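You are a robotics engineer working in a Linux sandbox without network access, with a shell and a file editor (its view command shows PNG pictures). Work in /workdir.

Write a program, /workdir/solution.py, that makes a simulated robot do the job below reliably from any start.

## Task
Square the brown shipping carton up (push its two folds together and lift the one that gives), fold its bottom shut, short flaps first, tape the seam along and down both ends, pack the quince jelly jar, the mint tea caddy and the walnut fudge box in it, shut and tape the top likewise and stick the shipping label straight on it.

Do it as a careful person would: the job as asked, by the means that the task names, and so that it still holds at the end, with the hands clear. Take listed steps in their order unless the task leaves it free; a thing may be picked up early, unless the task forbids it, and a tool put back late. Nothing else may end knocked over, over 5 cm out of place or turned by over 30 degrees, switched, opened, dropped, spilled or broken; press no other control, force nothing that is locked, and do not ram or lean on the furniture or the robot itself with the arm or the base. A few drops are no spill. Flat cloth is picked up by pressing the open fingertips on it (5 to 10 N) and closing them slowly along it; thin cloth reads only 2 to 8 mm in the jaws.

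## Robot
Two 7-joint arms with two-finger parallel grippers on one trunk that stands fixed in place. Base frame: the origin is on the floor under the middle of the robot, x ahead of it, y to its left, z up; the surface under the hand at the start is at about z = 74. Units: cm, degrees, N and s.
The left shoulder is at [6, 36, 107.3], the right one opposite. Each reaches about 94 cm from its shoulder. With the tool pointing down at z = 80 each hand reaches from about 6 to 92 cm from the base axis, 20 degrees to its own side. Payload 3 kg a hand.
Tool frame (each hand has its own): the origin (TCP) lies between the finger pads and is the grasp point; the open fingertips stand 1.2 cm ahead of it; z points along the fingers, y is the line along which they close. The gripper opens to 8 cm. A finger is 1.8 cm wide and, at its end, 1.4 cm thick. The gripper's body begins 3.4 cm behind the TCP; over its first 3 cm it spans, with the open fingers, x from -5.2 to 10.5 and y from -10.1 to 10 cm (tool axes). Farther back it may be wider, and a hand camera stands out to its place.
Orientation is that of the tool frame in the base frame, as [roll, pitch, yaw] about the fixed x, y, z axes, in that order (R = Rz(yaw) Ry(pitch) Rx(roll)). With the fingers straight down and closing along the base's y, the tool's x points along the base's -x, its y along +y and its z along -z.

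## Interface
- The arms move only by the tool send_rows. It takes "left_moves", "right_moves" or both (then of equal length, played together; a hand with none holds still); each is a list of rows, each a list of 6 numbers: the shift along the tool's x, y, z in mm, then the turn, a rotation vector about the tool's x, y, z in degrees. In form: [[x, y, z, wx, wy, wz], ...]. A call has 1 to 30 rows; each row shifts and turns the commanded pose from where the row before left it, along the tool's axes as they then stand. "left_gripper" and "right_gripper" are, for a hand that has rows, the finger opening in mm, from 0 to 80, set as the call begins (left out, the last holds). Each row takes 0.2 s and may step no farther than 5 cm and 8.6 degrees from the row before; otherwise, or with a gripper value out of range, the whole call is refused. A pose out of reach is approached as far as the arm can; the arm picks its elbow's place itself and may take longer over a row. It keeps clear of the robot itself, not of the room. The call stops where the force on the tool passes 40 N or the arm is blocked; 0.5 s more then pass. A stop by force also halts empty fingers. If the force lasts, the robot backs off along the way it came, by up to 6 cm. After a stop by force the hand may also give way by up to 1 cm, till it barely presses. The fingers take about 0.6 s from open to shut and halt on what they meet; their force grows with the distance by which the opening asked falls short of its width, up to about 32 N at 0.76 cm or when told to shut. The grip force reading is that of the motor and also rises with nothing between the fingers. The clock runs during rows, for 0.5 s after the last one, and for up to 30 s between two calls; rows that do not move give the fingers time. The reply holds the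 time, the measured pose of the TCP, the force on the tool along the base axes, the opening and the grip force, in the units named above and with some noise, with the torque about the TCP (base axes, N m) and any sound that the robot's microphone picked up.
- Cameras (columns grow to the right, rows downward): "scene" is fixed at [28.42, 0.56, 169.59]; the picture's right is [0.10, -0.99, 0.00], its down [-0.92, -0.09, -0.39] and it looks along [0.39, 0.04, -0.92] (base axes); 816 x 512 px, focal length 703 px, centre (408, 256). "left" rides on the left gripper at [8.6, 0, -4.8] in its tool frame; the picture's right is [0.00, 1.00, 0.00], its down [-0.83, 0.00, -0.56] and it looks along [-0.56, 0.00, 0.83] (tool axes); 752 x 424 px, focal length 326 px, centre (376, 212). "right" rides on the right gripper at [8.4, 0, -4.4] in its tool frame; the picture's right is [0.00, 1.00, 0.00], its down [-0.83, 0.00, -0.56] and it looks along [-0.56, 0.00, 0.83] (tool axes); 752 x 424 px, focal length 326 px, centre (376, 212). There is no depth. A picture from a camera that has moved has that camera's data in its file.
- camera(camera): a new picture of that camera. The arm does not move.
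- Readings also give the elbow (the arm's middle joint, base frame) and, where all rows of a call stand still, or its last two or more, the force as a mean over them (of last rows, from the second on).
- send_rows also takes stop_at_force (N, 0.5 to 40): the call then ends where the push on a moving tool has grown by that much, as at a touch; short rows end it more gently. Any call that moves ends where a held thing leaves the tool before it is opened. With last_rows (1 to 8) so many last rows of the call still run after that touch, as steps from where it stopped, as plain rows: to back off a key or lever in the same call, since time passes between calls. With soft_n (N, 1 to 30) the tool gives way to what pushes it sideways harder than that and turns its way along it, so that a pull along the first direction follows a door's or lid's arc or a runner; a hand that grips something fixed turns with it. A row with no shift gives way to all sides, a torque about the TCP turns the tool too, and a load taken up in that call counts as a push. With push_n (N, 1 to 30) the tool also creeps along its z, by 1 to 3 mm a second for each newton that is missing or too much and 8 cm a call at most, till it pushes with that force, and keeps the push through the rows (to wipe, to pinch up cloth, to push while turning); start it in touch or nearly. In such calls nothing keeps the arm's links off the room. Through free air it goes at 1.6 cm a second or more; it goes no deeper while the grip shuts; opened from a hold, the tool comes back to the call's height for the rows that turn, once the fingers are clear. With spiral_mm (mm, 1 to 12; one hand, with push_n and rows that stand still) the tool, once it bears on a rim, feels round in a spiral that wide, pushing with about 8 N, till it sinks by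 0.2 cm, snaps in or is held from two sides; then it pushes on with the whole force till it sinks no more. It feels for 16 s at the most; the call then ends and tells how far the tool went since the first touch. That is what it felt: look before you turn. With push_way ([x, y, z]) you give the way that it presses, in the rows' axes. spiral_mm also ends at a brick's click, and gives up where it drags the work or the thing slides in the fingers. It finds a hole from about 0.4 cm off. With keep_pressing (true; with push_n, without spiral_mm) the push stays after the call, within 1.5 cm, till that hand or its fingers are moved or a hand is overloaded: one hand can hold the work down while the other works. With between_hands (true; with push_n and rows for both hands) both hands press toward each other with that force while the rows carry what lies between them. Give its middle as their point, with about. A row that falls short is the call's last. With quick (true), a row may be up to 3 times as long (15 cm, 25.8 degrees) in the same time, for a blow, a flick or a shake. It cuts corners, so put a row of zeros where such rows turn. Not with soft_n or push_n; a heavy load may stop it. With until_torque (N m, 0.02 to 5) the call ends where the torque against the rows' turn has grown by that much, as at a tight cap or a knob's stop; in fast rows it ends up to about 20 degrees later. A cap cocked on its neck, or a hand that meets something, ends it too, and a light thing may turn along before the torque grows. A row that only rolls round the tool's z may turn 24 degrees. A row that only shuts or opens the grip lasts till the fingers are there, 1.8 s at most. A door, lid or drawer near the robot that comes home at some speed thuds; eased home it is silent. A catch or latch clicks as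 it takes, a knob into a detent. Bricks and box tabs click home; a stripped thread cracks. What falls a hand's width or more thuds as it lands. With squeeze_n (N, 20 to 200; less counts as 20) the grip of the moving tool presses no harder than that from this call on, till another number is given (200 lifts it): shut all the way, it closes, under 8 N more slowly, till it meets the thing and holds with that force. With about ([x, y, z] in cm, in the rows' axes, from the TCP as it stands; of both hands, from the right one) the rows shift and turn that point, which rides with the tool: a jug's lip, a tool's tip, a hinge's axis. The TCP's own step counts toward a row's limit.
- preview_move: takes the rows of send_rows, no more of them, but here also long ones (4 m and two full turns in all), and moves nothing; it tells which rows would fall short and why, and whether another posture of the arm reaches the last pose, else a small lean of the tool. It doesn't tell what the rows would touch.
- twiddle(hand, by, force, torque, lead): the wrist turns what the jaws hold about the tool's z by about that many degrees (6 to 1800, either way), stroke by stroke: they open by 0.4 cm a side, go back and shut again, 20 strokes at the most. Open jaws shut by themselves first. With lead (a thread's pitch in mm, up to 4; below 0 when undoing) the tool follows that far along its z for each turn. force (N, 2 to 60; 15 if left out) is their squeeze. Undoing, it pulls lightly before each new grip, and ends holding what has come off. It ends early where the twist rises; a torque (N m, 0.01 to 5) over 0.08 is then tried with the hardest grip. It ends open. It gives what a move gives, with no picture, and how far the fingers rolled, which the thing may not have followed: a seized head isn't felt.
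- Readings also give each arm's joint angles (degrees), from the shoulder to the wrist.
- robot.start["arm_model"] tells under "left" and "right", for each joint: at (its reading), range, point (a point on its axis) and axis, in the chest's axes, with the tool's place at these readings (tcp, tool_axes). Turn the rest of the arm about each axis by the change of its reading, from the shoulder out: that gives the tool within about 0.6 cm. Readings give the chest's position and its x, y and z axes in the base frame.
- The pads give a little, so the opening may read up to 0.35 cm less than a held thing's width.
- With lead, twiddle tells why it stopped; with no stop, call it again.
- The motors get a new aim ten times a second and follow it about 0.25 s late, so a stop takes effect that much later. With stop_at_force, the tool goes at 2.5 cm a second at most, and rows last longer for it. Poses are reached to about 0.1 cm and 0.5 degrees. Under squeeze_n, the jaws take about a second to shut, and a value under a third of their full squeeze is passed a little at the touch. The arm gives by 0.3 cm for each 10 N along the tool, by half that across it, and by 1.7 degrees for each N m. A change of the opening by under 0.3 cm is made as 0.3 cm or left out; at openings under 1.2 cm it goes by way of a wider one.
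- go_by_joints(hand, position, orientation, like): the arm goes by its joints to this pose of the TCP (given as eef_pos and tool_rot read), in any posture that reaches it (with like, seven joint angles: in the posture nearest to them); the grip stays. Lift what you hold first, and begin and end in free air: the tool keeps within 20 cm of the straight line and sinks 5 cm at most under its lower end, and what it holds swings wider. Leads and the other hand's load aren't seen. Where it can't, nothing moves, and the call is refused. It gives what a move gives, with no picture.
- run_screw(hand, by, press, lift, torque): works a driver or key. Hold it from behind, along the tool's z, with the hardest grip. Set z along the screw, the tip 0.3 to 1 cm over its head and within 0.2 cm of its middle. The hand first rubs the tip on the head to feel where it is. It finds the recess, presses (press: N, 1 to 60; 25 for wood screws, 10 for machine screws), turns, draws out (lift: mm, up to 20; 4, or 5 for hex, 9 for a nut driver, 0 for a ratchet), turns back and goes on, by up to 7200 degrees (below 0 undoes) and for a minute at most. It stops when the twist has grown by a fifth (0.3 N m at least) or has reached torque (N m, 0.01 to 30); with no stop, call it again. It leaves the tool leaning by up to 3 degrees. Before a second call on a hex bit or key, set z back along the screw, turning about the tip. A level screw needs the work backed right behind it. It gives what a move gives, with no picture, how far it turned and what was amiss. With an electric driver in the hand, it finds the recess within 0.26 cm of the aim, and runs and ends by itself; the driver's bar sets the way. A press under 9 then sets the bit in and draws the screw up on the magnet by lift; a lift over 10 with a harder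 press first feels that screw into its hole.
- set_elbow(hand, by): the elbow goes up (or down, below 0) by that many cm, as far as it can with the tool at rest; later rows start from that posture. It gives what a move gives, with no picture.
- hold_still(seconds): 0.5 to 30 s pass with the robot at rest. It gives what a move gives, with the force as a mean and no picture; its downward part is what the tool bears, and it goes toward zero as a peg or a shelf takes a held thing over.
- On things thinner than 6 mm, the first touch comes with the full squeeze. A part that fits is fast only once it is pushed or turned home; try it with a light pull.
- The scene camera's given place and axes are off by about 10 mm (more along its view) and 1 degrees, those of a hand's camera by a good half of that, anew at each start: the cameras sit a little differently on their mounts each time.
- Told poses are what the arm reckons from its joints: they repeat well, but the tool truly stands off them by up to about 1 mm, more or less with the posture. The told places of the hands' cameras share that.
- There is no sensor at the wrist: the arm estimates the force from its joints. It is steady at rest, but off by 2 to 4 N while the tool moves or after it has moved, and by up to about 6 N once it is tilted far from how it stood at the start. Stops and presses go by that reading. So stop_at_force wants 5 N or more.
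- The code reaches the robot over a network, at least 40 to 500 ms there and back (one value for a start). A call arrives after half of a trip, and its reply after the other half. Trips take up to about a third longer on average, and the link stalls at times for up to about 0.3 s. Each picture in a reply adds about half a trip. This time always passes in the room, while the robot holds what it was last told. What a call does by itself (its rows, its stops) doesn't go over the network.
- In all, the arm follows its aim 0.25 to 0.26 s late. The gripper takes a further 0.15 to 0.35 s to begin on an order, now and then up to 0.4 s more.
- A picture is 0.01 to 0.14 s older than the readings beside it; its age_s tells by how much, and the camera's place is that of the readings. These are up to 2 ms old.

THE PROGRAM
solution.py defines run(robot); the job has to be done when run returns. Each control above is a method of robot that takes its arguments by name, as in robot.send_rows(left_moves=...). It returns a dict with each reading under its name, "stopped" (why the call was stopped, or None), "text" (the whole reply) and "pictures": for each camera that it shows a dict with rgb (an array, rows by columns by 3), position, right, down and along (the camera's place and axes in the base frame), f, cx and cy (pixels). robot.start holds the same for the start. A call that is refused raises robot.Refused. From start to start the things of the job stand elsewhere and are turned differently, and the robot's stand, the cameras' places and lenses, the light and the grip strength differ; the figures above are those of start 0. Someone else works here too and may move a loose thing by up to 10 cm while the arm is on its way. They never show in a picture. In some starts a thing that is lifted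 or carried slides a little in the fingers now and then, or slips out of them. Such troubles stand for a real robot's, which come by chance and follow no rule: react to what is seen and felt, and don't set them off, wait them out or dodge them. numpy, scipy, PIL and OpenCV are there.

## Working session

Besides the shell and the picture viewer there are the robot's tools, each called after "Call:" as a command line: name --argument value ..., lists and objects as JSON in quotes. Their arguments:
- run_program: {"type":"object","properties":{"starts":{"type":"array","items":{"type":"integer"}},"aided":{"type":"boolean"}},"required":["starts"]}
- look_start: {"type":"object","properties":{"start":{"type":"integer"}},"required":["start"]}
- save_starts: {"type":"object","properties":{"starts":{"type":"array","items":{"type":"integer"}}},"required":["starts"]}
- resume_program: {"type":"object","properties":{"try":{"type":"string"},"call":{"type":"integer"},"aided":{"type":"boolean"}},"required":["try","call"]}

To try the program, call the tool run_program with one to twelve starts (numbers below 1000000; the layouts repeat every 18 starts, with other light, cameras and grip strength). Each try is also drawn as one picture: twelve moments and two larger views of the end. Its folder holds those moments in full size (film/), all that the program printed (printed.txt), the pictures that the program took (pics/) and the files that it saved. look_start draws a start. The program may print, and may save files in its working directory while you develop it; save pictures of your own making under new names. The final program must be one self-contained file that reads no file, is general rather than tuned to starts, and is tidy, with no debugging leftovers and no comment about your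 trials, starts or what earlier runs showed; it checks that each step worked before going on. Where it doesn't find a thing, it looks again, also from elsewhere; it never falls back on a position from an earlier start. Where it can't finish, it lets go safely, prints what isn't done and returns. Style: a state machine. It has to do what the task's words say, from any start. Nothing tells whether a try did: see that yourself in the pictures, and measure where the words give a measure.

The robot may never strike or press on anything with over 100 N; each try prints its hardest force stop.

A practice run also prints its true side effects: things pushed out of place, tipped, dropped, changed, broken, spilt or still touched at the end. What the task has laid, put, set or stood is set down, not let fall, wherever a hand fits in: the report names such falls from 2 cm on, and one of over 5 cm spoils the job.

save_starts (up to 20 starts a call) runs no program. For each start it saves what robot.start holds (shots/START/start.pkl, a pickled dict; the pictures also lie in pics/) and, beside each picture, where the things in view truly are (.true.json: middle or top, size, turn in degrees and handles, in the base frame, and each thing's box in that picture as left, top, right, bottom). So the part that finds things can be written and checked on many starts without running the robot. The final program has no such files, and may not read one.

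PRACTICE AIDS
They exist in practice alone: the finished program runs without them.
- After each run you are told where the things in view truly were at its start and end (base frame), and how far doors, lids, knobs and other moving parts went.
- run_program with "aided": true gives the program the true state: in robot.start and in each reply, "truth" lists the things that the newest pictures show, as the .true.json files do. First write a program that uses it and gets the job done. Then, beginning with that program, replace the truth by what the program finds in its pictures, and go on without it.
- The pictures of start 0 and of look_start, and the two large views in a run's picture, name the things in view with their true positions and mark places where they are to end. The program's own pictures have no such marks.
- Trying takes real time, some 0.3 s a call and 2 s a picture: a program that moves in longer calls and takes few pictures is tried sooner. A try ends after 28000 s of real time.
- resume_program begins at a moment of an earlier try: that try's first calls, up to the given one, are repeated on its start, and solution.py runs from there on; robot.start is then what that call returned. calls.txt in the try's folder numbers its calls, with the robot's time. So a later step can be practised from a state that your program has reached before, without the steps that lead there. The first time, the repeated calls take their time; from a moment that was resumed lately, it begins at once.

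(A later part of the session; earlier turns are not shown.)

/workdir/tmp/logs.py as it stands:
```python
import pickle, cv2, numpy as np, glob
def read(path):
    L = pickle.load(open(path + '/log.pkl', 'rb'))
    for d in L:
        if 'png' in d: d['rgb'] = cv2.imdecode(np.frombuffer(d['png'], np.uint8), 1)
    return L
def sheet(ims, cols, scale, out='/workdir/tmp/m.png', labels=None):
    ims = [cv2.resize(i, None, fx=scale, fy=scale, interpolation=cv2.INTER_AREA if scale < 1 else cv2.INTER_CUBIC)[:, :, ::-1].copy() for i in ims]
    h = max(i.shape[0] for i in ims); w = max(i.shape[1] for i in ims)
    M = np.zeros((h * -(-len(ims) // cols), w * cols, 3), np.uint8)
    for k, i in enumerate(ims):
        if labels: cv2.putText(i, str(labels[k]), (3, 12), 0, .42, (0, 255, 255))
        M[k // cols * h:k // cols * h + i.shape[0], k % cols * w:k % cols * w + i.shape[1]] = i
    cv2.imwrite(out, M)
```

```bash
cd /workdir && sed -n 360,700p src/g_job.py; cat build.py
```

```text
    def take_gun(self):
        arms, self.ends_taped = self.arms, False
        arms.park('left')
        grip = self.see_thing('gun', 'right', lambda T: shifted(T @ GUN_GRIP, 16 * Z)) @ GUN_GRIP
        arms.move(right=shifted(grip, 7 * Z), step=2, grip=50)
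        if arms.move(right=grip, step=.5, stop_at_force=12):
            raise Setback('the fingers came down on the gun')
        if not 1.8 < arms.grip('right', 0, squeeze_n=200) < 2.7:
            raise Setback('the fingers missed the handle')
        if self.gun_place is None or apart(grip, self.gun_place)[0] > 2.5:
            self.gun_place = grip @ pose(X)
        self.held = 'gun'
        arms.carry(right=[shifted(grip, z * Z) for z in (.3, 1, 14)])
        return 'align_gun'

    def align_gun(self):
        """Measures how the gun sits in the fingers. If its nose has sagged, the other hand pushes it back."""
        arms, depth = self.arms, GUN_GRIP[2, 3] - BOARD
        arms.carry(right=GUN_CARRY, rest=2)
        for pushes in range(4):
            sag = find_sag(self.snap('right'), arms.at('right'))
            if pushes == 3 or sag is not None and sag < 2.5:
                break
            if pushes and sag is not None:
                depth -= PROD * sin(min(sag, 6))
            arms.move(left=prod_pose(12), spin=7, grip=10)
            arms.move(left=prod_pose(depth), step=.3, rest=2, stop_at_force=18)
            arms.move(left=prod_pose(12), step=2)
        if pushes:
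            arms.park('left')
        if sag is None or abs(sag) > 5:
            raise Setback('the gun does not sit straight in the fingers')
        self.sag = sag
        return 'tape'

    def tape(self):
        """Runs one strip up the far end, along the seam and down the near end. Tape that takes hold is heard to rip."""
        arms = self.arms
        self.see_carton('left')
        if not self.stands_at(0, 2):
            return 'return_gun'
        C = self.carton.T
        gun = functools.partial(gun_pose, C, self.sag)
        arms.move(left=seam_hold_pose(C, -8, 16, 35), grip=80)
        arms.move(left=seam_hold_pose(C, -8, 7, 35), step=.6)
        arms.move(left=seam_hold_pose(C, -8, 6.2, 35), step=.3, rest=2, grip=40)
        arms.move(left=seam_hold_pose(C, -8, 4.5, 35), step=.3)
        idle = self.tape_far_end(gun)
        arms.sounds.clear()
        arms.move(left=seam_hold_pose(C, -8, 4.7, 35), step=.3)
        arms.stroke('right', -10.4 * C[:3, 0], -Z, 12.5, idle)
        arms.nudge('left', 4 * Z - 2 * C[:3, 0], step=.6)
        arms.park('left')
        arms.stroke('right', -10.7 * C[:3, 0], -Z, 12.5, idle)
        self.carton.flaps[0], self.carton.taped[0] = 90, True
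        self.ends_taped = self.tape_near_end(gun)
        return 'return_gun'

    def tape_far_end(self, gun):
        """Rolls the tape up the far end and onto the top. Returns the hand's force reading out of touch.

        A weak grip gives before the roller presses hard enough. Where the tape does not take, it is dabbed on.
        """
        arms = self.arms
        arms.sounds.clear()
        for x in (11.7, 11.2, 10.7):
            arms.carry(right=[gun(14.5, 9, -10), gun(14.5, 1.05, -10)])
            for stretches, z in enumerate((1.05, 2.9, 4.7), 1):
                arms.move(right=gun(x, z, -10), step=.3, rest=2)
                for step in (1, 2):
                    if arms.rips() < stretches:
                        arms.move(right=gun(13.2, z, -10), step=.5)
                        arms.move(right=gun(x - .5, z, -10), step=step, rest=2)
            arms.move(right=[gun(12.9, 5.2, -10), gun(12.7, 7.6, -10), gun(10.4, 7.6, -6)], step=.35, spin=1, rest=2)
            if arms.rips() >= 3:
                idle = arms.force('right')
                arms.move(right=gun(10.4, 4.5, -6), step=.2, stop_at_force=6)
                if arms.rips() >= 3:
                    return idle
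        raise Setback('the tape did not take hold on the far end')

    def tape_near_end(self, gun):
        """Rolls the tape down the near end and tears it off. Tells whether it took hold there in one piece."""
        arms, C, before = self.arms, self.carton.T, len(self.arms.sounds)
        arms.nudge('right', 1.2 * Z, step=.4)
        arms.move(right=[gun(-11.2, 6.8, 15), gun(-11.7, 7.1, 32), gun(-12, 7.4, 46), gun(-12.4, 7.3, 60)], step=.6, spin=4)
        arms.move(left=seam_hold_pose(C, 4.7, 13, 6), grip=60)
        arms.move(left=seam_hold_pose(C, 4.7, 6, 6), step=1)
        arms.move(left=seam_hold_pose(C, 4.7, 4.6, 6), step=.3)
        arms.move(right=gun(-14, 6, 65), step=.6, spin=4)
        for force in (8, 11, 14):
            arms.move(right=gun(-13.6, 4.4, 75), step=.6, spin=4, rest=3)
            idle = arms.force('right')
            arms.stroke('right', 0 * Z, C[:3, 0], force, idle, lead_in=9)
            arms.stroke('right', -2.9 * Z, C[:3, 0], force, idle, step=.25, lead_in=0)
            arms.nudge('right', -2 * C[:3, 0], step=.6)
            if len(arms.sounds) > before:
                break
        arms.nudge('left', 9 * Z, step=2)
        arms.park('left')
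        arms.carry(right=[gun(-15, 8, 60), gun(-12, 14, 20)])
        return arms.sounds[:before + 1] == ['rip'] * (before + 1)

    def return_gun(self):
        arms, place = self.arms, self.gun_place
        try:
            arms.carry(right=GUN_CARRY)
        except OutOfReach:
            arms.jump('right', GUN_CARRY, GUN_JOINTS)
        arms.carry(right=[shifted(place, 14 * Z), shifted(place, 3 * Z)])
        arms.move(right=shifted(place, -.6 * Z), step=.3, stop_at_force=9)
        arms.grip('right', 45)
        self.held, self.things['gun'] = None, place @ np.linalg.inv(GUN_GRIP)
        arms.nudge('right', 14 * Z, step=2)
        arms.park('right')
        return 'check_tape'

    def check_tape(self):
        carton = self.see_carton()
        carton.taped[0] = carton.taped[0] and is_taped(self.views, carton)
        if not (carton.taped[0] and self.ends_taped):
            return 'fold_long_flaps'
        bottom = self.end == 'bottom'
        self.done.add('taping the ' + self.end)
        return 'tip_over' if bottom else 'take_label'

    # ------------------------------------------------------------ gifts

    def pick_gift(self):
        arms, name = self.arms, self.due
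        if name is None:
            self.done.add('packing the gifts')
            return 'raise_flaps'
        berth = BERTHS[name]
        hold = pose(np.add(berth.grip, BOARD * Z), gift_tool(name))

        def grip_of(T):
            return level(T[:3, 3], wrap(yaw_of(T if name == 'fudge' else self.things['gift board']), 180)) @ hold

        grip = grip_of(self.see_thing(name, 'left', lambda T: shifted(grip_of(T), 10 * Z)))
        self.grasp_gift(grip)
        arms.move(left=lifted(grip, TABLE + 19.5 + berth.grip[2]), step=2)
        return 'put_gift'

    def grasp_gift(self, grip):
        arms, name, berth = self.arms, self.due, BERTHS[self.due]
        arms.move(left=shifted(grip, 4.5 * Z), step=2, grip=10 * berth.width + 16)
        if arms.move(left=grip, step=.5, stop_at_force=10):
            raise Setback(f'the fingers came down on the {name}')
        for opening in berth.openings:
            if abs(arms.grip('left', opening, squeeze_n=20) - berth.width) < 1 and arms.holds('left', 7.5):
                self.held, self.gift_place = name, grip
                return
        raise Setback(f'the fingers missed the {name}')

    def put_gift(self):
        arms, name = self.arms, self.held
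        above, *way = packing_poses(self.see_carton('right').T, name)
        arms.park('right')
        arms.move(left=above, step=2, spin=5)
        arms.move(left=way, step=.5, stop_at_force=12)
        if arms.at('left')[2, 3] > way[-1][2, 3] + 2:
            arms.move(left=lifted(arms.aim['left'], above[2, 3]), step=1.5)
            raise Setback(f'the {name} met something on its way down')
        arms.grip('left', 10 * arms.width('left') + 9)
        self.held = None
        arms.move(left=way[-2::-1] + [above], step=1)
        return 'check_gift'

    def check_gift(self):
        """Looks down into the carton for the gift that is due."""
        name, C = self.due, self.carton.T
        berth = C @ pose([*np.subtract(BERTHS[name].way[-1], BERTHS[name].grip)[:2], 1.5 * CARD - LID - BOARD])
        views = []
        for above in [packing_poses(C, name)[0]] + [C @ pose([x, y, 22], DOWN) for x, y in ((4, -2), (1, 3))]:
            views += self.look(left=above)
            if find_thing(name, views, berth, 2.5, 20, shaded=True) is not None:
                self.packed.append(name)
                return 'pick_gift'
        return 'seek_gift'

    def seek_gift(self):
        """Looks for a gift that got away: in the carton, on the flap that it was carried over, and beside the carton."""
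        name, C = self.due, self.see_carton().T
        flap, board = C @ pose([0, WIDTH + FLAP / 2, LONG_HINGE + 1 - BOARD]), lifted(self.things['gift board'], TABLE - BOARD / 2)
        self.arms.park('right')
        views = [view for y in (-3, 5) for view in self.look(left=C @ pose([-2, y, 26], DOWN))]
        gift = (find_lost_gift(name, views, lifted(C, TABLE - BOARD / 2), 9) or find_lost_gift(name, views, flap, 10)
                or find_lost_gift(name, list(self.look_round('left', board)), board, 30))
        if gift is None:
            raise Setback(f'the {name} is not where it can be seen')
        if (abs(local(C, gift.T[:3, 3])[:2]) < (LENGTH, WIDTH)).all():
            self.packed.append(name)
            return 'pick_gift'
        self.locate(name, gift.T)
        return 'pick_toppled_gift' if isinstance(gift, Toppled) else 'pick_gift'

    def pick_toppled_gift(self):
        """Takes a toppled gift by its sides, with the wrist leaning toward its lid."""
        grip = self.see_thing(self.due, 'left', lambda T: pose(T[:3, 3] + [-2, 0, 22], DOWN), Toppled) @ TOPPLED_GRIP
        self.arms.jump('left', lifted(grip, 100), rolled_joints(grip))
        self.grasp_gift(grip)
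        self.arms.move(left=lifted(grip, 100), step=2)
        return 'stand_gift_up'

    def stand_gift_up(self):
        arms, goal = self.arms, righting_pose(self.things['gift board'], self.held)
        arms.jump('left', pose([*goal[:2, 3], 100], DOWN), EASY_JOINTS['left'])
        arms.jump('left', lifted(goal, 100), RIGHTING_JOINTS)
        arms.move(left=shifted(goal, 3 * Z), step=2)
        arms.move(left=shifted(goal, -.4 * Z), step=.3, stop_at_force=8)
        arms.grip('left', 80)
        self.locate(self.held, pose(goal[:3, 3]))
        self.held, back = None, goal @ pose(-5 * Z)
        arms.move(left=[back, lifted(back, 105)], step=1.5)
        arms.jump('left', PARK['left'], EASY_JOINTS['left'])
        return 'pick_gift'

    # ------------------------------------------------------------ label

    def take_label(self):
        """Pinches the end of the label that stands out from the feeder and peels it off."""
        arms = self.arms
        arms.park('left')
        end = pose([-LABEL[0], 0, LABEL[2]])
        L = self.see_thing('label', 'right', lambda T: T @ end @ pose(14 * Z, DOWN)) @ end
        arms.jump('right', label_pose(L, -3, 14, 52), LABEL_JOINTS)
        arms.move(right=label_pose(L, -2.5, 5, 52), step=1.5, grip=26)
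        if arms.move(right=[label_pose(L, x, 0, 52) for x in (-2, 1.5)], step=.5, stop_at_force=12):
            raise Setback('the fingers ran into the label feeder')
        arms.move(right=label_pose(L, 1.6, 1, 52), step=.25, rest=4, grip=0, squeeze_n=200)
        self.held = 'label'
        arms.move(right=[label_pose(L, x, z, 52) for x, z in ((3, 4), (5, 8))], step=.5)
        arms.move(right=label_pose(L, 4, 14, 52), step=1)
        return 'stick_label'

    def stick_label(self):
        """Lets the label's free end touch down on the right long flap and lays the rest down behind it."""
        arms = self.arms
        F = self.see_carton('left').T @ pose([0, -3.7, LID])
        arms.move(right=label_pose(F, -2.4, 12, 62), step=1.5)
        arms.move(right=[label_pose(F, *at) for at in ((-2.4, 6.5, 62), (-2.6, 5.2, 62), (-3.2, 3.8, 60), (-3.6, 2.6, 54), (-3.8, 2, 48))],
                  step=.4, spin=2)
        arms.grip('right', 12)
        self.held = None
        arms.move(right=[label_pose(F, x, z, 48) for x, z in ((-8, 2), (-10, 5))], step=.3)
        arms.move(right=label_pose(F, -10, 18, 48))
        arms.jump('right', PARK['right'], EASY_JOINTS['right'])
        return 'smooth_label'

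    def smooth_label(self):
        arms = self.arms
        carton = self.see_carton()
        label = find_stuck_label(self.views, carton)
        if label is None:
            return 'take_label'
        arms.park('left')
        spots = [label @ pose([x, 0, TIP], DOWN) for x in np.linspace(4.7, -4.7, 7)]
        arms.move(right=shifted(spots[0], 6 * Z), grip=30)
        arms.move(right=shifted(spots[0], Z), step=1)
        if not arms.nudge('right', -2 * Z, step=.2, stop_at_force=6):
            raise Setback('the fingers did not meet the label')
        touch = arms.aim['right'][2, 3]
        arms.move(right=[lifted(T, touch + z) for T in spots for z in (.9, -.3, -.3, .9)], step=.4)
        arms.nudge('right', 16 * Z, step=3)
        return 'check_label'

    def check_label(self):
        carton = self.see_carton()
        label = find_stuck_label(self.views, carton)
        if label is not None and abs(wrap(yaw_of(label) - carton.yaw, 180)) < 8:
            self.done.add('sticking the label on')
        return None

    # ------------------------------------------------------------ setbacks

    def recover(self, state):
        """Brings the hands up out of the work and names the state to go on with."""
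        arms = self.arms
        arms.wait(1)
        carrier = 'left' if self.held in GIFTS else 'right'
        if self.held is None or self.held != 'label' and not arms.holds(carrier):
            self.held = carrier = None
        arms.settle()
        for hand in HANDS:
            if hand != carrier:
                arms.grip(hand, max(30, 10 * arms.width(hand) + 6))
            T = arms.aim[hand] @ pose(-1.5 * Z * (hand != carrier))
            with contextlib.suppress(OutOfReach):
                arms.move(**{hand: [T, lifted(T, max(T[2, 3], 110))]}, step=1.5)
        arms.park(*(hand for hand in HANDS if hand != carrier))
        return (RESUME_HOLDING if self.held else RESUME_EMPTY).get(state, state)

    def let_go(self):
        """Puts back what a hand still holds and clears the work."""
        if self.held == 'gun':
            self.return_gun()
        elif self.held in GIFTS:
            for T in (PARK['left'], lifted(self.gift_place, 100)):
                self.arms.jump('left', T, rolled_joints(T))
            self.arms.move(left=self.gift_place, step=.5, stop_at_force=10)
            self.arms.grip('left', 75)
            self.arms.nudge('left', 15 * Z, step=2)
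        self.arms.park(*HANDS)


def run(robot):
    job, state, visits, trouble = Job(robot), 'survey', collections.Counter(), None
    while state:
        stage = state, job.end, len(job.packed)
        job.visit = visits[stage]
        visits[stage] += 1
        if job.visit == VISITS:
            break
        try:
            state = getattr(job, state)()
        except Setback as setback:
            trouble = setback
            for attempt in range(3):
                with contextlib.suppress(Setback):
                    state = job.recover(state)
                    break
    with contextlib.suppress(Setback):
        job.let_go()
    undone = [step for step in STEPS if step not in job.done]
    print(f'Not done: {", ".join(undone)}. Last trouble: {trouble}.' if undone else 'The carton is packed, taped and labelled.')
"""python3 build.py final|aided|shadow [extra files] [--resume RUN CALL] [--until STATE[:END]]"""
import sys, glob, re, pickle
mode = sys.argv[1]; args = sys.argv[2:]
s = ''.join(open(f).read() for f in sorted(glob.glob('/workdir/src/*.py')))
if mode != 'final':
    names = sorted(set(re.findall(r"'([a-z_]+)'", s)) - {'due', 'end'} & set(re.findall(r'    def (\w+)\(self\):', s)) | {'survey', 'recover'})
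    s += '\nSTATES_DEV = %r\n' % names + open('/workdir/dev/truth.py').read() + open('/workdir/dev/trace.py').read() + open(f'/workdir/dev/{mode}.py').read()
    for a in args:
        if a.endswith('.py'): s += open(a).read()
    if '--until' in args:
        st, _, end = args[args.index('--until') + 1].partition(':')
        s += f"\n_u = Job.{st}\nJob.{st} = lambda self: None if {end!r} in ('', self.end) else _u(self)\n"
    if '--resume' in args:
        run, call = args[args.index('--resume') + 1:][:2]
        name, state = pickle.load(open(f'/workdir/runs/{run}/log.pkl', 'rb'))['saves'][int(call)]
        s += f"""
_state = pickle.loads({pickle.dumps(state, 2)!r})
def _resume(self):
    self.arms.wait(.5); self.arms.settle(); vars(self).update(_state); NCALL[0] += {call}
    c = self.carton; self.carton = Carton([0, 0], 0, True); vars(self.carton).update(c)
    return {name!r}
Job.survey = _resume
_Arms = Arms.__init__
def _ai(self, robot):
    self.robot, self.sounds = robot, []; self.reading = robot.hold_still(seconds=.5); self.settle()
Arms.__init__ = _ai
"""
open('/workdir/solution.py', 'w').write(s)
print(mode, len(s.split('\n')), 'lines')
```

```bash
cd /workdir && ls runs | tail -30; ls runs/098_start85; cat runs/098_start85/trace.txt | tail -80; cat dev/trace.py dev/shadow.py dev/drop.py dev/plan.py; cat tmp/pics.py
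```

```text
086_start1042
086_start1044
086_start1045
086_start1048
086_start1051
086_start1057
086_start71
087_start38
088_start38
089_start38
090_start1007
091_start1007
092_start1007
093_start1007
094_start1007
095_start1007
096_start1007
097_start1007
098_start77
098_start78
098_start79
098_start80
098_start81
098_start82
098_start83
098_start84
098_start85
098_start86
098_start87
098_start88
calls.txt
film
film.png
log.pkl
pics
printed.txt
solution.py
trace.txt
 #263 636s recover:1624  L 71.9,47.3,97.4 F0,1,-0 w8.00/0 q-5,27,-4,96,-3,59,2 e39 STOP stopped in row 3 (left hand): the arm was blocked (hand on something outside); the commanded pose is now the measured one
!! SETBACK recover stopped in row 3 (left hand): the arm was blocked (hand on something outside); the commanded pose is now the measured one
== recover 2 after call 263
 #264 637s recover:1614  L 71.8,47.4,97.4 F1,1,-1 w8.00/0 q-5,27,-4,96,-3,59,2 e39 R 52.0,-34.0,113.0 F-2,-1,-0 w8.00/0 q17,-18,-13,128,-4,69,6 e-38 
 #265 639s recover:1621  L 71.8,47.4,97.4 F1,1,-1 w8.00/0 q-5,27,-4,96,-3,59,2 e39 
 #266 640s recover:1624  L 71.5,47.1,97.5 F-0,1,-0 w8.00/0 q-5,27,-4,96,-3,60,2 e38 STOP stopped in row 2 (left hand): the arm was blocked (hand on something outside); the commanded pose is now the measured one
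!! SETBACK recover stopped in row 2 (left hand): the arm was blocked (hand on something outside); the commanded pose is now the measured one
== pick_toppled_gift 3 after call 266
 #267 641s look:1019  L 71.8,47.6,96.9 F-1,-1,-0 w8.00/0 q-6,27,-4,95,-3,59,-0 e39 STOP stopped in row 2 (left hand): the force on the tool passed its limit at 40 N (the readings are from after the stop); the commanded pose is now the mea
!! SETBACK pick_toppled_gift stopped in row 2 (left hand): the force on the tool passed its limit at 40 N (the readings are from after the stop); the commanded pose is now the measured one
== recover 3 after call 267
 #268 643s recover:1614  L 71.8,47.6,96.9 F-1,-1,-1 w8.00/0 q-6,27,-4,95,-3,59,-0 e39 R 52.0,-34.0,113.0 F-1,-1,1 w8.00/0 q17,-18,-13,128,-4,69,6 e-38 
 #269 644s recover:1621  L 71.8,47.6,96.9 F-1,-1,-1 w8.00/0 q-6,27,-4,95,-3,59,-0 e39 
 #270 645s recover:1624  L 71.5,47.4,97.1 F0,-1,1 w8.00/0 q-6,27,-3,95,-3,60,-1 e39 STOP stopped in row 3 (left hand): the arm was blocked (hand on something outside); the commanded pose is now the measured one
!! SETBACK recover stopped in row 3 (left hand): the arm was blocked (hand on something outside); the commanded pose is now the measured one
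== recover 3 after call 270
 #271 647s recover:1614  L 71.5,47.4,97.1 F0,-1,1 w8.00/0 q-6,27,-3,95,-3,60,-1 e39 R 52.0,-34.0,113.0 F0,-1,-0 w8.00/0 q17,-18,-13,128,-4,69,6 e-38 
 #272 649s recover:1621  L 71.5,47.4,97.1 F0,-1,1 w8.00/0 q-6,27,-3,95,-3,60,-1 e39 
 #273 650s recover:1624  L 71.3,47.3,97.1 F-0,-0,1 w8.00/0 q-6,27,-3,95,-3,61,-1 e39 STOP stopped in row 2 (left hand): the arm was blocked (hand on something outside); the commanded pose is now the measured one
!! SETBACK recover stopped in row 2 (left hand): the arm was blocked (hand on something outside); the commanded pose is now the measured one
== recover 3 after call 273
 #274 651s recover:1614  L 71.2,47.3,97.1 F-0,-0,1 w8.00/0 q-6,27,-3,95,-3,61,-1 e39 R 52.0,-34.0,113.0 F-0,-2,1 w8.00/0 q17,-18,-13,128,-4,69,6 e-38 
 #275 653s recover:1621  L 71.2,47.3,97.1 F-0,-0,1 w8.00/0 q-6,27,-3,95,-3,61,-1 e39 
 #276 654s recover:1624  L 70.9,47.1,97.2 F-0,-1,2 w8.00/0 q-6,27,-3,95,-2,62,-1 e39 STOP stopped in row 2 (left hand): the arm was blocked (hand on something outside); the commanded pose is now the measured one
!! SETBACK recover stopped in row 2 (left hand): the arm was blocked (hand on something outside); the commanded pose is now the measured one
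== pick_toppled_gift 4 after call 276
 #277 655s look:1019  L 71.6,47.6,96.6 F-1,-3,1 w8.00/0 q-7,28,-3,95,-2,60,-3 e39 STOP stopped in row 2 (left hand): the force on the tool passed its limit at 40 N (the readings are from after the stop); the commanded pose is now the mea
!! SETBACK pick_toppled_gift stopped in row 2 (left hand): the force on the tool passed its limit at 40 N (the readings are from after the stop); the commanded pose is now the measured one
== recover 4 after call 277
 #278 656s recover:1614  L 71.6,47.5,96.6 F-1,-2,0 w8.00/0 q-7,28,-3,95,-2,60,-4 e39 R 52.0,-34.0,113.0 F1,-1,-0 w8.00/0 q17,-18,-13,128,-4,69,6 e-38 
 #279 658s recover:1621  L 71.6,47.5,96.6 F-1,-2,0 w8.00/0 q-7,28,-3,95,-2,60,-4 e39 
 #280 659s recover:1624  L 71.2,47.4,97.0 F-1,-1,-1 w8.00/0 q-7,27,-3,95,-2,62,-4 e39 STOP stopped in row 3 (left hand): the arm was blocked (hand on something outside); the commanded pose is now the measured one
!! SETBACK recover stopped in row 3 (left hand): the arm was blocked (hand on something outside); the commanded pose is now the measured one
== recover 4 after call 280
 #281 661s recover:1614  L 71.2,47.4,97.0 F-1,-2,-1 w8.00/0 q-7,27,-3,95,-2,62,-4 e39 R 52.0,-34.0,113.0 F-0,0,-1 w8.00/0 q17,-18,-13,128,-4,69,6 e-38 
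 #282 663s recover:1621  L 71.2,47.4,97.0 F-1,-1,-1 w8.00/0 q-7,27,-3,95,-2,62,-4 e39 
 #283 664s recover:1624  L 71.0,47.4,97.0 F-1,-1,-1 w8.00/0 q-7,27,-3,94,-2,63,-4 e39 STOP stopped in row 2 (left hand): the arm was blocked (hand on something outside); the commanded pose is now the measured one
!! SETBACK recover stopped in row 2 (left hand): the arm was blocked (hand on something outside); the commanded pose is now the measured one
== recover 4 after call 283
 #284 665s recover:1614  L 71.0,47.3,97.0 F-1,-1,-1 w8.00/0 q-7,27,-3,95,-2,63,-4 e39 R 52.0,-34.0,113.0 F-1,0,1 w8.00/0 q17,-18,-13,128,-4,69,6 e-38 
 #285 667s recover:1621  L 71.0,47.4,97.0 F-1,-1,-1 w8.00/0 q-7,27,-3,94,-2,63,-4 e39 
 #286 668s recover:1624  L 70.8,47.2,97.0 F-0,-0,0 w8.00/0 q-7,27,-3,94,-2,64,-4 e39 STOP stopped in row 2 (left hand): the arm was blocked (hand on something outside); the commanded pose is now the measured one
!! SETBACK recover stopped in row 2 (left hand): the arm was blocked (hand on something outside); the commanded pose is now the measured one
== pick_toppled_gift 5 after call 286
 #287 669s look:1019  L 71.5,47.5,96.7 F-1,-4,0 w8.00/0 q-7,28,-2,94,-2,62,-6 e39 STOP stopped in row 2 (left hand): the force on the tool passed its limit at 40 N (the readings are from after the stop); the commanded pose is now the mea
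!! SETBACK pick_toppled_gift stopped in row 2 (left hand): the force on the tool passed its limit at 40 N (the readings are from after the stop); the commanded pose is now the measured one
== recover 5 after call 287
 #288 670s recover:1614  L 71.5,47.5,96.7 F0,-3,0 w8.00/0 q-7,28,-2,94,-2,62,-6 e39 R 52.0,-34.0,113.0 F-0,1,1 w8.00/0 q17,-18,-13,128,-4,69,6 e-38 
 #289 672s recover:1621  L 71.5,47.5,96.7 F0,-3,0 w8.00/0 q-7,28,-2,94,-2,62,-6 e39 
 #290 673s recover:1624  L 71.4,47.5,97.0 F2,-2,0 w8.00/0 q-7,28,-2,94,-2,62,-6 e39 STOP stopped in row 2 (left hand): the arm was blocked (hand on something outside); the commanded pose is now the measured one
!! SETBACK recover stopped in row 2 (left hand): the arm was blocked (hand on something outside); the commanded pose is now the measured one
== recover 5 after call 290
 #291 675s recover:1614  L 71.4,47.4,97.0 F1,-2,0 w8.00/0 q-7,28,-2,94,-2,62,-6 e39 R 52.0,-34.0,113.0 F0,1,0 w8.00/0 q17,-18,-13,128,-4,69,6 e-38 
 #292 676s recover:1621  L 71.4,47.4,97.0 F1,-2,0 w8.00/0 q-7,28,-2,94,-2,62,-6 e39 
 #293 678s recover:1624  L 71.2,47.4,96.9 F1,-2,1 w8.00/0 q-7,28,-2,93,-1,64,-6 e39 STOP stopped in row 2 (left hand): the arm was blocked (hand on something outside); the commanded pose is now the measured one
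!! SETBACK recover stopped in row 2 (left hand): the arm was blocked (hand on something outside); the commanded pose is now the measured one
== recover 5 after call 293
 #294 679s recover:1614  L 71.2,47.4,96.9 F1,-2,0 w8.00/0 q-7,28,-2,93,-1,64,-6 e39 R 52.0,-34.0,113.0 F-1,-0,0 w8.00/0 q17,-18,-13,128,-4,69,6 e-38 
 #295 681s recover:1621  L 71.2,47.4,96.9 F1,-2,0 w8.00/0 q-7,28,-2,93,-1,64,-6 e39 
 #296 682s recover:1624  L 71.0,47.3,96.9 F1,-1,0 w8.00/0 q-7,28,-2,93,-1,64,-6 e39 STOP stopped in row 2 (left hand): the arm was blocked (hand on something outside); the commanded pose is now the measured one
!! SETBACK recover stopped in row 2 (left hand): the arm was blocked (hand on something outside); the commanded pose is now the measured one
== pick_toppled_gift 6 after call 296
 #297 683s look:1019  L 72.4,47.7,96.1 F-1,-5,2 w8.00/0 q-8,29,-2,94,-2,58,-7 e39 STOP stopped in row 3 (left hand): the force on the tool passed its limit at 40 N (the readings are from after the stop); the commanded pose is now the mea
!! SETBACK pick_toppled_gift stopped in row 3 (left hand): the force on the tool passed its limit at 40 N (the readings are from after the stop); the commanded pose is now the measured one
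== recover 6 after call 297
 #298 684s recover:1614  L 72.4,47.7,96.1 F-1,-5,2 w8.00/0 q-8,29,-2,94,-2,58,-7 e39 R 52.0,-34.0,113.0 F0,-1,0 w8.00/0 q17,-18,-13,128,-4,69,6 e-38 
 #299 686s recover:1621  L 72.4,47.7,96.1 F-0,-5,2 w8.00/0 q-8,29,-2,94,-2,58,-7 e39 
 #300 687s recover:1624  L 72.1,47.4,97.0 F-0,-2,2 w8.00/0 q-8,28,-2,94,-1,61,-8 e39 STOP stopped in row 3 (left hand): the arm was blocked (hand on something outside); the commanded pose is now the measured one
!! SETBACK recover stopped in row 3 (left hand): the arm was blocked (hand on something outside); the commanded pose is now the measured one
== recover 6 after call 300
 #301 689s recover:1614  L 72.1,47.4,97.0 F-0,-2,2 w8.00/0 q-8,28,-2,94,-1,61,-8 e39 R 52.0,-34.0,113.0 F-1,-1,2 w8.00/0 q17,-18,-13,128,-4,69,6 e-38 
 #302 690s recover:1621  L 72.1,47.4,97.0 F-0,-2,2 w8.00/0 q-8,28,-2,94,-1,61,-8 e39 
 #303 692s recover:1624  L 71.8,47.3,96.9 F-1,-1,1 w8.00/0 q-8,28,-2,94,-1,62,-8 e39 STOP stopped in row 2 (left hand): the arm was blocked (hand on something outside); the commanded pose is now the measured one
!! SETBACK recover stopped in row 2 (left hand): the arm was blocked (hand on something outside); the commanded pose is now the measured one
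== recover 6 after call 303
 #304 693s recover:1614  L 71.8,47.3,96.9 F-1,-1,1 w8.00/0 q-8,28,-2,94,-1,62,-8 e39 R 52.0,-34.0,113.0 F1,-0,-0 w8.00/0 q17,-18,-13,128,-4,69,6 e-38 
 #305 695s recover:1621  L 71.8,47.3,96.9 F-1,-1,1 w8.00/0 q-8,28,-2,94,-1,62,-8 e39 
 #306 696s recover:1624  L 71.4,47.2,97.0 F0,-1,1 w8.00/0 q-8,28,-2,94,-1,62,-8 e39 STOP stopped in row 2 (left hand): the arm was blocked (hand on something outside); the commanded pose is now the measured one
!! SETBACK recover stopped in row 2 (left hand): the arm was blocked (hand on something outside); the commanded pose is now the measured one
 #307 697s let_go:1638  L 70.7,46.8,97.2 F0,-1,0 w8.00/0 q-7,26,-2,96,-1,62,-8 e39 R 52.0,-34.0,113.0 F0,-1,-0 w8.00/0 q17,-18,-13,128,-4,69,6 e-38 STOP stopped in row 2 (left hand): the arm was blocked (hand on something outside); the commanded pose is now the measured one


# ---- dev: logging
import pickle, sys, time
LOG = dict(pictures=[], finds=[]); TRACE = open('trace.txt', 'w'); JOB = []
def note(*a): print(*a, file=TRACE, flush=True)
def fmt(v, n=1): return ','.join(f'%.{n}f' % x for x in v)
_call, _snap, _init = Arms.call, Job.snap, Job.__init__
NCALL = [0]
def call(self, control, **a):
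    n = len(self.sounds); NCALL[0] += 1
    try: s = _call(self, control, **a)
    except Setback as e:
        note('   REFUSED', control, e); raise
    r = self.reading; f = sys._getframe(1)
    while f.f_back and not isinstance(f.f_locals.get('self'), Job): f = f.f_back
    hands = [h for h in HANDS if h + '_moves' in a or a.get('hand') == h] or HANDS
    note(' #%d %.0fs %s:%d' % (NCALL[0], r['t'], f.f_code.co_name, f.f_lineno), 'JUMP' * (control == 'go_by_joints'), *[f"{h[0].upper()} {fmt(r[h + '_eef_pos'])} F{fmt(r[h + '_ft_force'], 0)} w{r[h + '_grip_width']:.2f}/{r[h + '_gripper_force']:.0f} q{fmt(r[h + '_joint angles'], 0)} e{r[h + '_elbow'][1]:.0f}" for h in hands],
         *self.sounds[n:], 'STOP ' + s[:150] if s else '', *[l[:140] for l in r['text'].split('\n') if 'reach' in l or 'short' in l])
    return s
def snap(self, hand):
    r = self.arms.robot.camera(camera=hand); p = r['pictures'][hand]; NCALL[0] += 1
    v = View(hand, p, self.mounts[hand]); v.truth = r.get('truth'); v.tool = self.arms.at(hand); v.index = len(LOG['pictures'])
    LOG['pictures'].append(dict({k: x for k, x in p.items() if k != 'rgb'}, hand=hand, truth=v.truth, tool=v.tool, width=self.arms.width(hand), state=STATE[0], call=NCALL[0],
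                                other=self.arms.at('left' if hand == 'right' else 'right')))
    return v
def init(self, robot):
    _init(self, robot); JOB[:] = [self]
Arms.call, Job.snap, Job.__init__ = call, snap, init
STATE = ['']
def dump():
    j = JOB[0]; LOG['mounts'] = j.mounts
    pickle.dump(LOG, open('log.pkl', 'wb'))
def plain(x): return copy.deepcopy(vars(x)) if isinstance(x, Carton) else x
SAVES = {}
def traced(name):
    f = getattr(Job, name)
    def g(self, *a):
        if name != 'recover':
            STATE[0] = name
            SAVES[NCALL[0]] = name, copy.deepcopy({k: plain(v) for k, v in vars(self).items() if k not in ('arms', 'views')})
            LOG['saves'] = SAVES
        note('==', name, self.visit, 'after call', NCALL[0])
        try: return f(self, *a)
        except Setback as e:
            note('!! SETBACK', name, str(e)[:200]); print('!', name, '#%d' % NCALL[0], str(e)[:90]); raise
        finally: dump()
    setattr(Job, name, g)
for _n in STATES_DEV: traced(_n)
def peek(job):
    T = {}
    for cam in ('left', 'right', 'scene'):
        T.update({t['name']: t for t in job.arms.robot.camera(camera=cam).get('truth') or []}); NCALL[0] += 1
    return show(true_carton(T, job.carton)) + ' FL' + fmt(job.arms.force('left'), 0) + ' FR' + fmt(job.arms.force('right'), 0)


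# ---- dev: real vision, logged beside the truth if there is any
_fc, _ft, _it = find_carton, find_thing, is_taped
LAST, _bo = [0], borne_out
def borne_out(m, views):
    s = _bo(m, views); LAST[0] = s, merit(m, views, 2)[1][0]
    return s
def logged(kind, views, guess, out, text):
    LOG['finds'].append(dict(kind=kind, views=[v.index for v in views], guess=plain(guess), out=plain(out), state=STATE[0])); note('   >', kind, text)
    return out
def find_carton(views, guess, *a):
    t0 = time.time(); c = _fc(views, guess, *a); M = merged(views); text = show(c) + (' sh%.2f' % borne_out(c, views) if c else '') + ' t%.0f' % (time.time() - t0)
    t = M and true_carton(M, c or guess)
    if t:
        text += '  TRUE ' + show(t)
        if c is None or np.linalg.norm(c.place - t.place) > .4 or abs(wrap(c.yaw - t.yaw)) > 1.5 or abs(c.flaps[0] - t.flaps[0])[1::2].max() > 8: print('? carton', STATE[0], '#%d' % NCALL[0], text)
        inside = [f"{n} {fmt(local(t.T, M[TN[n]]['centre']))} t{M[TN[n]].get('tilt')}" for n in GIFTS if TN[n] in M and np.linalg.norm(M[TN[n]]['centre'][:2] - t.place) < 14]
        if inside and STATE[0] == 'fold_long_flaps': note('   > gifts', *inside)
    elif c is None: print('? carton None', STATE[0], '#%d' % NCALL[0])
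    return logged('carton', views, guess, c, text)
def find_thing(name, views, guess, *a, **k):
    T = _ft(name, views, guess, *a, **k); U = true_thing(name, merged(views))
    text = k.get('kind', Thing).__name__[:3] + ' ' + ('None' if T is None else '%s y%.1f' % (fmt(T[:3, 3]), yaw_of(T))) + ' sh%.2f col%.2f' % LAST[0]
    if U is not None: text += '  TRUE %s y%.1f t%s' % (fmt(U[:2, 3]), yaw_of(U), merged(views)[TN[name]].get('tilt'))
    if STATE[0] != 'seek_gift' and (T is None or U is not None and np.linalg.norm(T[:2, 3] - U[:2, 3]) > .5): print('?', name, STATE[0], '#%d' % NCALL[0], text)
    if STATE[0] == 'check_label' and T is not None: c = JOB[0].carton; print('label', fmt(local(c.T, T[:3, 3])[:2]), '%.1f' % wrap(yaw_of(T) - c.yaw, 180))
    return logged(name, views, guess, T, text)
def is_taped(views, carton):
    r = _it(views, carton)
    if not r: print('? tape')
    return logged('tape', views, carton, r, r)
_tape, _fs = Job.tape, find_sag
def find_sag(view, tool):
    s = _fs(view, tool); r = true_roller(merged([view]), tool); note('   > sag', s, r is not None and fmt(r))
    if s is None or abs(s) > 2.5: print('sag', s and round(s, 1), '#%d' % NCALL[0])
    return s
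def roller_note(job):
    if job.arms.robot.start.get('truth'):
        v = job.snap('right'); r = true_roller(merged([v]), v.tool); note('   > roller', r is not None and fmt(r), 'sag %.1f' % job.sag)
        if r is None or abs(r - ROLLER - (17 * sin(job.sag) + .2) * Z).max() > .65: print('? roller', '#%d' % NCALL[0], r)
def tape(self):
    roller_note(self); r = _tape(self); roller_note(self)
    return r
Job.tape = tape


# ---- dev: test fixture, lets gifts go at chosen places to exercise the search
import random
DROPS = collections.defaultdict(int); _put = Job.put_gift
def put_gift(self):
    name = self.held
    if DROPS[name] >= len(PLAN.get(name, ())): return _put(self)
    arms, where = self.arms, PLAN[name][DROPS[name]]; DROPS[name] += 1
    C = self.carton.T; above = packing_poses(C, name)[0]
    if where[0] == 'lay':
        B = self.things['gift board']; goal = level([*B[:2, 3] + where[1:3], TABLE - BOARD + .3], where[3]) @ TOPPLED_GRIP
        up = righting_pose(B, name)
        R = arms.aim['left'][:3, :3]; arms.move(left=pose([*up[:2, 3], 100], R), step=2); arms.move(left=pose([*up[:2, 3], TABLE + BERTHS[name].grip[2]], R), step=1, stop_at_force=8); arms.grip('left', 80); arms.nudge('left', 18 * Z)
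        back = up @ pose(-5 * Z); arms.jump('left', lifted(back, 100), RIGHTING_JOINTS); arms.move(left=[back, up], step=1.5); arms.grip('left', 0, squeeze_n=20); arms.move(left=lifted(up, 100), step=2)
        arms.jump('left', pose([*goal[:2, 3], 100], DOWN), EASY_JOINTS['left']); arms.jump('left', lifted(goal, 100), rolled_joints(goal)); arms.move(left=goal, step=1, stop_at_force=15); arms.grip('left', 80); arms.nudge('left', 15 * Z)
    else:
        arms.move(left=pose(apply(C, [*where, 0]) * [1, 1, 0] + above[2, 3] * Z, above[:3, :3]), step=2, spin=5); arms.grip('left', 80); arms.wait(2)
    raise Setback('fixture let go %s' % (where,))
Job.put_gift = put_gift
VISITS = 12; FAILS = [0]
_seek = Job.seek_gift
def seek_gift(self):
    v = self.look(left=PARK['left']); M = merged(v); M.update({t['name']: t for t in self.arms.robot.camera(camera='scene').get('truth') or []}); NCALL[0] += 1
    t = M.get(TN[self.due]); C = self.carton.T
    try: r = _seek(self); return r
    except Setback:
        r = 'FAIL'; FAILS[0] += 1
        if FAILS[0] < 2: raise
    finally: print('seek', t and (t['name'][-5:], fmt(t['centre']), 'in carton ' + fmt(local(C, t['centre'])[:2], 0), 'tilt', t.get('tilt'), 'yaw', t['yaw']), '->', r, self.packed)
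Job.seek_gift = seek_gift

PLAN = {'caddy': [(-3, 13), (0, 10), (0, 20)], 'fudge': [(0, 12), (3, 14), (0, 19), (0, 9)]}
"""pics.py RUNGLOB STATE_REGEX [cols scale hand]: sheet of the program's pictures"""
import sys, glob, re, pickle; sys.path.insert(0, '/workdir/tmp')
from logs import *
def pictures(d):
    L = pickle.load(open(d + '/log.pkl', 'rb')); files = sorted(f for f in glob.glob(d + '/pics/*.png') if not f.split('/')[-1].startswith('000_'))
    assert len(files) >= len(L['pictures']), (len(files), len(L['pictures']))
    for p, f in zip(L['pictures'], sorted(files, key=lambda f: int(f.split('/')[-1].split('_')[0]))): p['file'] = f; assert p['hand'] in f
    return L
def rgb(p): return cv2.imread(p['file'])[:, :, ::-1].copy()
if __name__ == '__main__':
    ims, labels = [], []
    for d in sorted(glob.glob(f'/workdir/runs/{sys.argv[1]}')):
        for i, p in enumerate(pictures(d)['pictures']):
            if re.search(sys.argv[2], p['state']) and (len(sys.argv) < 6 or p['hand'][0] == sys.argv[5]): ims.append(rgb(p)); labels.append(f"{d.split('/')[-1]} {i} {p['state']}")
    sheet(ims, int(sys.argv[3]), float(sys.argv[4]), labels=labels); print(len(ims))
```

View /workdir/start0/pics/000_scene.png

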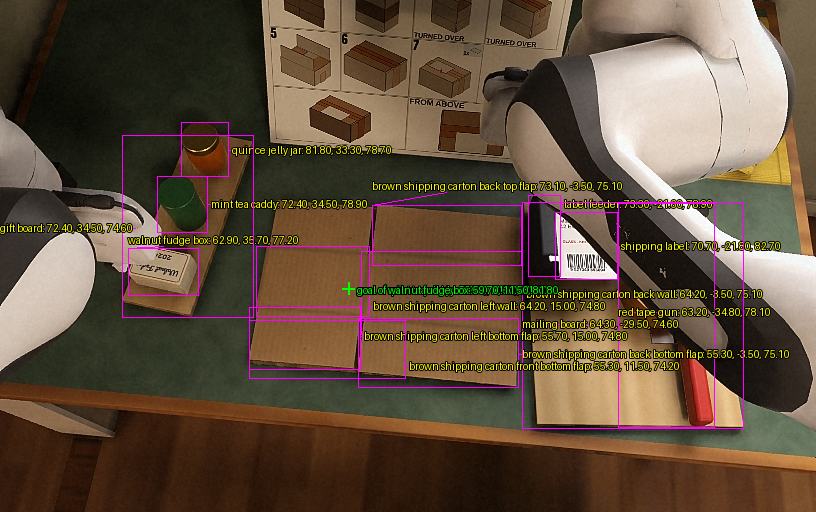

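```bash
cd /workdir && grep -n "" runs/098_start85/trace.txt | sed -n '/pick_gift 0/,$p' | cut -c1-230 | sed -n 20,95p; cat runs/098_start85/printed.txt | tail -5 | cut -c1-200
```

```text
222:== pick_gift 0 after call 208
223: #209 555s look:1019  L 68.0,22.7,92.0 F-1,-1,2 w8.00/0 q21,25,-10,108,6,48,-5 e30 
224:   > caddy Thi 67.8,22.7,74.0 y0.0 sh0.89 col0.94
225: #211 556s grasp_gift:1481  L 67.9,22.6,86.5 F-2,-0,2 w6.80/0 q22,30,-11,109,8,42,-7 e29 
226: #212 559s grasp_gift:1482  L 67.9,22.7,82.0 F-1,0,1 w6.80/0 q22,35,-10,108,9,37,-7 e28 
227: #213 562s grasp_gift:1485  L 67.9,22.7,82.0 F-1,0,1 w5.16/18 q22,35,-10,108,9,37,-7 e28 
228: #214 564s pick_gift:1476  L 67.9,22.6,100.3 F-1,-2,0 w4.76/0 q23,18,-12,105,4,57,-4 e31 thud thud STOP stopped in row 10 (left hand): the held thing left the tool; the commanded pose is now the measured one
229:!! SETBACK pick_gift stopped in row 10 (left hand): the held thing left the tool; the commanded pose is now the measured one
230:== recover 0 after call 214
231: #215 566s recover:1614  L 67.9,22.7,100.3 F-0,-2,1 w1.56/0 q23,18,-12,105,4,57,-4 e31 R 52.0,-34.0,113.1 F2,-1,1 w8.00/0 q18,-18,-14,129,-5,69,6 e-39 
232: #216 568s recover:1621  L 67.9,22.7,100.3 F-0,-2,1 w2.96/0 q23,18,-12,105,4,57,-4 e31 
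233: #217 570s recover:1624  L 67.9,22.6,110.0 F-1,-2,0 w2.96/0 q22,14,-11,96,3,70,-3 e32 
234: #218 571s recover:1621  R 52.0,-34.0,113.0 F2,-1,1 w8.00/0 q18,-18,-14,129,-5,69,6 e-39 
235: #219 572s recover:1624  R 51.9,-34.0,114.5 F0,1,-0 w8.00/0 q18,-18,-14,127,-5,71,6 e-39 
236: #220 574s recover:1625  L 51.9,34.0,112.9 F0,-2,1 w8.00/0 q18,-18,-14,129,-5,69,6 e39 R 52.0,-34.0,113.0 F0,-0,1 w8.00/0 q18,-18,-14,129,-5,69,6 e-39 
237:== seek_gift 0 after call 220
238: #221 576s look:1019  L 55.1,9.4,109.0 F0,-0,1 w8.00/0 q32,-1,-5,117,2,60,-34 e32 R 55.1,-21.1,109.0 F-1,-1,0 w8.00/0 q30,-8,-13,126,1,59,-44 e-36 
239:   > carton ST 63.8,-5.8 y-6.2 s92 4,-71,-1,-72/90,90,90,90 sh0.81 t2
240: #224 580s seek_gift:1520  R 52.0,-34.0,113.0 F1,-0,-0 w8.00/0 q17,-18,-13,128,-4,69,6 e-38 
241: #225 583s look:1019  L 61.4,-8.6,105.3 F-1,-2,0 w8.00/0 q44,31,-7,77,3,72,31 e21 
242: #227 584s look:1019  L 62.3,-0.6,105.3 F1,-0,0 w8.00/0 q40,23,-8,90,4,67,25 e24 
243:   > caddy Thi None sh0.94 col-0.99
244:   > caddy Top None sh0.44 col0.00
245:   > caddy Thi None sh0.19 col-0.12
246:   > caddy Top None sh0.33 col-0.32
247: #229 587s look:1019  L 61.0,27.7,106.8 F-0,-3,1 w8.00/0 q23,8,-13,107,-4,76,-24 e33 
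248: #231 589s look:1019  L 55.5,26.8,105.3 F1,-1,1 w8.00/0 q24,-4,-13,125,-2,64,-7 e35 
249: #233 591s look:1019  L 66.5,26.1,102.4 F-1,-1,3 w8.00/0 q25,20,-14,98,-10,73,-51 e30 
250:   > caddy Thi None sh0.27 col0.69
251:   > caddy Top 74.6,49.5,73.4 y-104.1 sh0.63 col0.59
252:== pick_toppled_gift 0 after call 234
253: #235 596s look:1019  L 73.0,47.8,95.0 F1,-32,3 w8.00/0 q10,32,-23,95,11,56,-18 e35 
254:   > caddy Top 74.9,50.1,72.8 y-103.2 sh0.73 col0.98
255: #237 598s pick_toppled_gift:1535 JUMP L 73.5,48.7,97.4 F0,0,1 w8.00/0 q0,29,-11,93,-2,57,41 e38 click STOP stopped (left hand): the arm was blocked; the commanded pose is now the measured one
256:!! SETBACK pick_toppled_gift stopped (left hand): the arm was blocked; the commanded pose is now the measured one
257:== recover 0 after call 237
258: #238 600s recover:1614  L 73.5,48.7,97.4 F-1,0,2 w8.00/0 q0,29,-11,93,-2,56,41 e38 R 52.0,-34.0,113.0 F0,-1,-1 w8.00/0 q17,-18,-13,128,-4,69,6 e-38 
259: #239 602s recover:1621  L 73.5,48.7,97.4 F-1,0,2 w8.00/0 q0,29,-11,93,-2,56,41 e38 
260: #240 603s recover:1624  L 73.1,48.4,97.4 F-1,-1,1 w8.00/0 q0,29,-11,93,-2,58,41 e37 STOP stopped in row 3 (left hand): the arm was blocked (hand on something outside); the commanded pose is now the measured one
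261:!! SETBACK recover stopped in row 3 (left hand): the arm was blocked (hand on something outside); the commanded pose is now the measured one
262:== recover 0 after call 240
263: #241 604s recover:1614  L 73.1,48.5,97.4 F-0,-1,2 w8.00/0 q0,29,-11,93,-2,58,41 e38 R 52.0,-34.0,113.0 F-0,-2,-0 w8.00/0 q17,-18,-13,128,-4,69,6 e-38 
264: #242 606s recover:1621  L 73.1,48.5,97.4 F-1,-1,2 w8.00/0 q0,29,-11,93,-2,58,41 e38 
265: #243 607s recover:1624  L 72.7,48.2,97.5 F-0,0,1 w8.00/0 q0,29,-11,93,-2,60,41 e37 STOP stopped in row 3 (left hand): the arm was blocked (hand on something outside); the commanded pose is now the measured one
266:!! SETBACK recover stopped in row 3 (left hand): the arm was blocked (hand on something outside); the commanded pose is now the measured one
267:== recover 0 after call 243
268: #244 608s recover:1614  L 72.6,48.2,97.5 F-0,0,1 w8.00/0 q0,29,-11,93,-2,60,41 e37 R 52.0,-34.0,113.0 F-0,-2,-0 w8.00/0 q17,-18,-13,128,-4,69,6 e-38 
269: #245 610s recover:1621  L 72.6,48.2,97.5 F-0,0,1 w8.00/0 q0,29,-11,93,-2,60,41 e37 
270: #246 611s recover:1624  L 72.4,47.9,97.5 F-1,1,1 w8.00/0 q0,29,-11,93,-2,61,41 e37 STOP stopped in row 2 (left hand): the arm was blocked (hand on something outside); the commanded pose is now the measured one
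271:!! SETBACK recover stopped in row 2 (left hand): the arm was blocked (hand on something outside); the commanded pose is now the measured one
272:== pick_toppled_gift 1 after call 246
273: #247 613s look:1019  L 72.7,48.2,95.9 F1,-1,1 w8.00/0 q-4,28,-6,97,-5,53,13 e38 STOP stopped in row 7 (left hand): the force on the tool passed its limit at 40 N (the readings are from after the stop); the commanded pose is n
274:!! SETBACK pick_toppled_gift stopped in row 7 (left hand): the force on the tool passed its limit at 40 N (the readings are from after the stop); the commanded pose is now the measured one
275:== recover 1 after call 247
276: #248 615s recover:1614  L 72.8,48.1,95.8 F1,-3,3 w8.00/0 q-4,28,-6,97,-4,54,12 e38 R 52.0,-34.0,113.0 F-1,0,1 w8.00/0 q17,-18,-13,128,-4,69,6 e-38 
277: #249 616s recover:1621  L 72.8,48.1,95.8 F1,-2,2 w8.00/0 q-4,28,-6,97,-4,54,12 e38 
278: #250 618s recover:1624  L 72.3,47.7,97.7 F-1,-2,0 w8.00/0 q-4,26,-6,96,-4,57,12 e38 STOP stopped in row 4 (left hand): the arm was blocked (hand on something outside); the commanded pose is now the measured one
279:!! SETBACK recover stopped in row 4 (left hand): the arm was blocked (hand on something outside); the commanded pose is now the measured one
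280:== recover 1 after call 250
281: #251 619s recover:1614  L 72.3,47.7,97.7 F-1,-1,0 w8.00/0 q-4,27,-6,96,-4,57,12 e38 R 52.0,-34.0,113.0 F-1,-1,0 w8.00/0 q17,-18,-13,128,-4,69,6 e-38 
282: #252 621s recover:1621  L 72.3,47.7,97.7 F-1,-1,0 w8.00/0 q-4,27,-6,96,-4,57,12 e38 
283: #253 622s recover:1624  L 72.0,47.5,97.7 F-2,-1,0 w8.00/0 q-4,26,-6,96,-4,58,12 e38 STOP stopped in row 2 (left hand): the arm was blocked (hand on something outside); the commanded pose is now the measured one
284:!! SETBACK recover stopped in row 2 (left hand): the arm was blocked (hand on something outside); the commanded pose is now the measured one
285:== recover 1 after call 253
286: #254 624s recover:1614  L 72.0,47.5,97.7 F-2,-1,1 w8.00/0 q-4,26,-6,96,-4,58,12 e38 R 52.0,-34.0,113.0 F-0,-0,1 w8.00/0 q17,-18,-13,128,-4,69,6 e-38 
287: #255 625s recover:1621  L 72.0,47.5,97.7 F-2,-1,0 w8.00/0 q-4,26,-6,96,-4,58,12 e38 
288: #256 626s recover:1624  L 71.7,47.3,97.8 F-2,-1,2 w8.00/0 q-4,26,-6,96,-4,59,11 e38 STOP stopped in row 2 (left hand): the arm was blocked (hand on something outside); the commanded pose is now the measured one
289:!! SETBACK recover stopped in row 2 (left hand): the arm was blocked (hand on something outside); the commanded pose is now the measured one
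290:== pick_toppled_gift 2 after call 256
291: #257 627s look:1019  L 72.4,47.7,96.6 F-2,-4,1 w8.00/0 q-5,28,-4,96,-4,56,3 e39 STOP stopped in row 3 (left hand): the force on the tool passed its limit at 40 N (the readings are from after the stop); the commanded pose is n
292:!! SETBACK pick_toppled_gift stopped in row 3 (left hand): the force on the tool passed its limit at 40 N (the readings are from after the stop); the commanded pose is now the measured one
293:== recover 2 after call 257
294: #258 629s recover:1614  L 72.4,47.7,96.6 F-1,-3,2 w8.00/0 q-5,28,-4,96,-3,56,3 e39 R 52.0,-34.0,113.0 F0,-1,-1 w8.00/0 q17,-18,-13,128,-4,69,6 e-38 
295: #259 631s recover:1621  L 72.4,47.7,96.6 F-1,-2,2 w8.00/0 q-5,28,-4,96,-3,56,3 e39 
296: #260 632s recover:1624  L 72.2,47.5,97.4 F0,-0,1 w8.00/0 q-5,27,-4,96,-3,58,2 e39 STOP stopped in row 3 (left hand): the arm was blocked (hand on something outside); the commanded pose is now the measured one
297:!! SETBACK recover stopped in row 3 (left hand): the arm was blocked (hand on something outside); the commanded pose is now the measured one
! pick_toppled_gift #297 stopped in row 3 (left hand): the force on the tool passed its limit at 40 N (the readings
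! recover #300 stopped in row 3 (left hand): the arm was blocked (hand on something outside); the command
! recover #303 stopped in row 2 (left hand): the arm was blocked (hand on something outside); the command
! recover #306 stopped in row 2 (left hand): the arm was blocked (hand on something outside); the command
Not done: packing the gifts, shutting the top, taping the top, sticking the label on. Last trouble: stopped in row 3 (left hand): the force on the tool passed its limit at 40 N (the readings are from 
```

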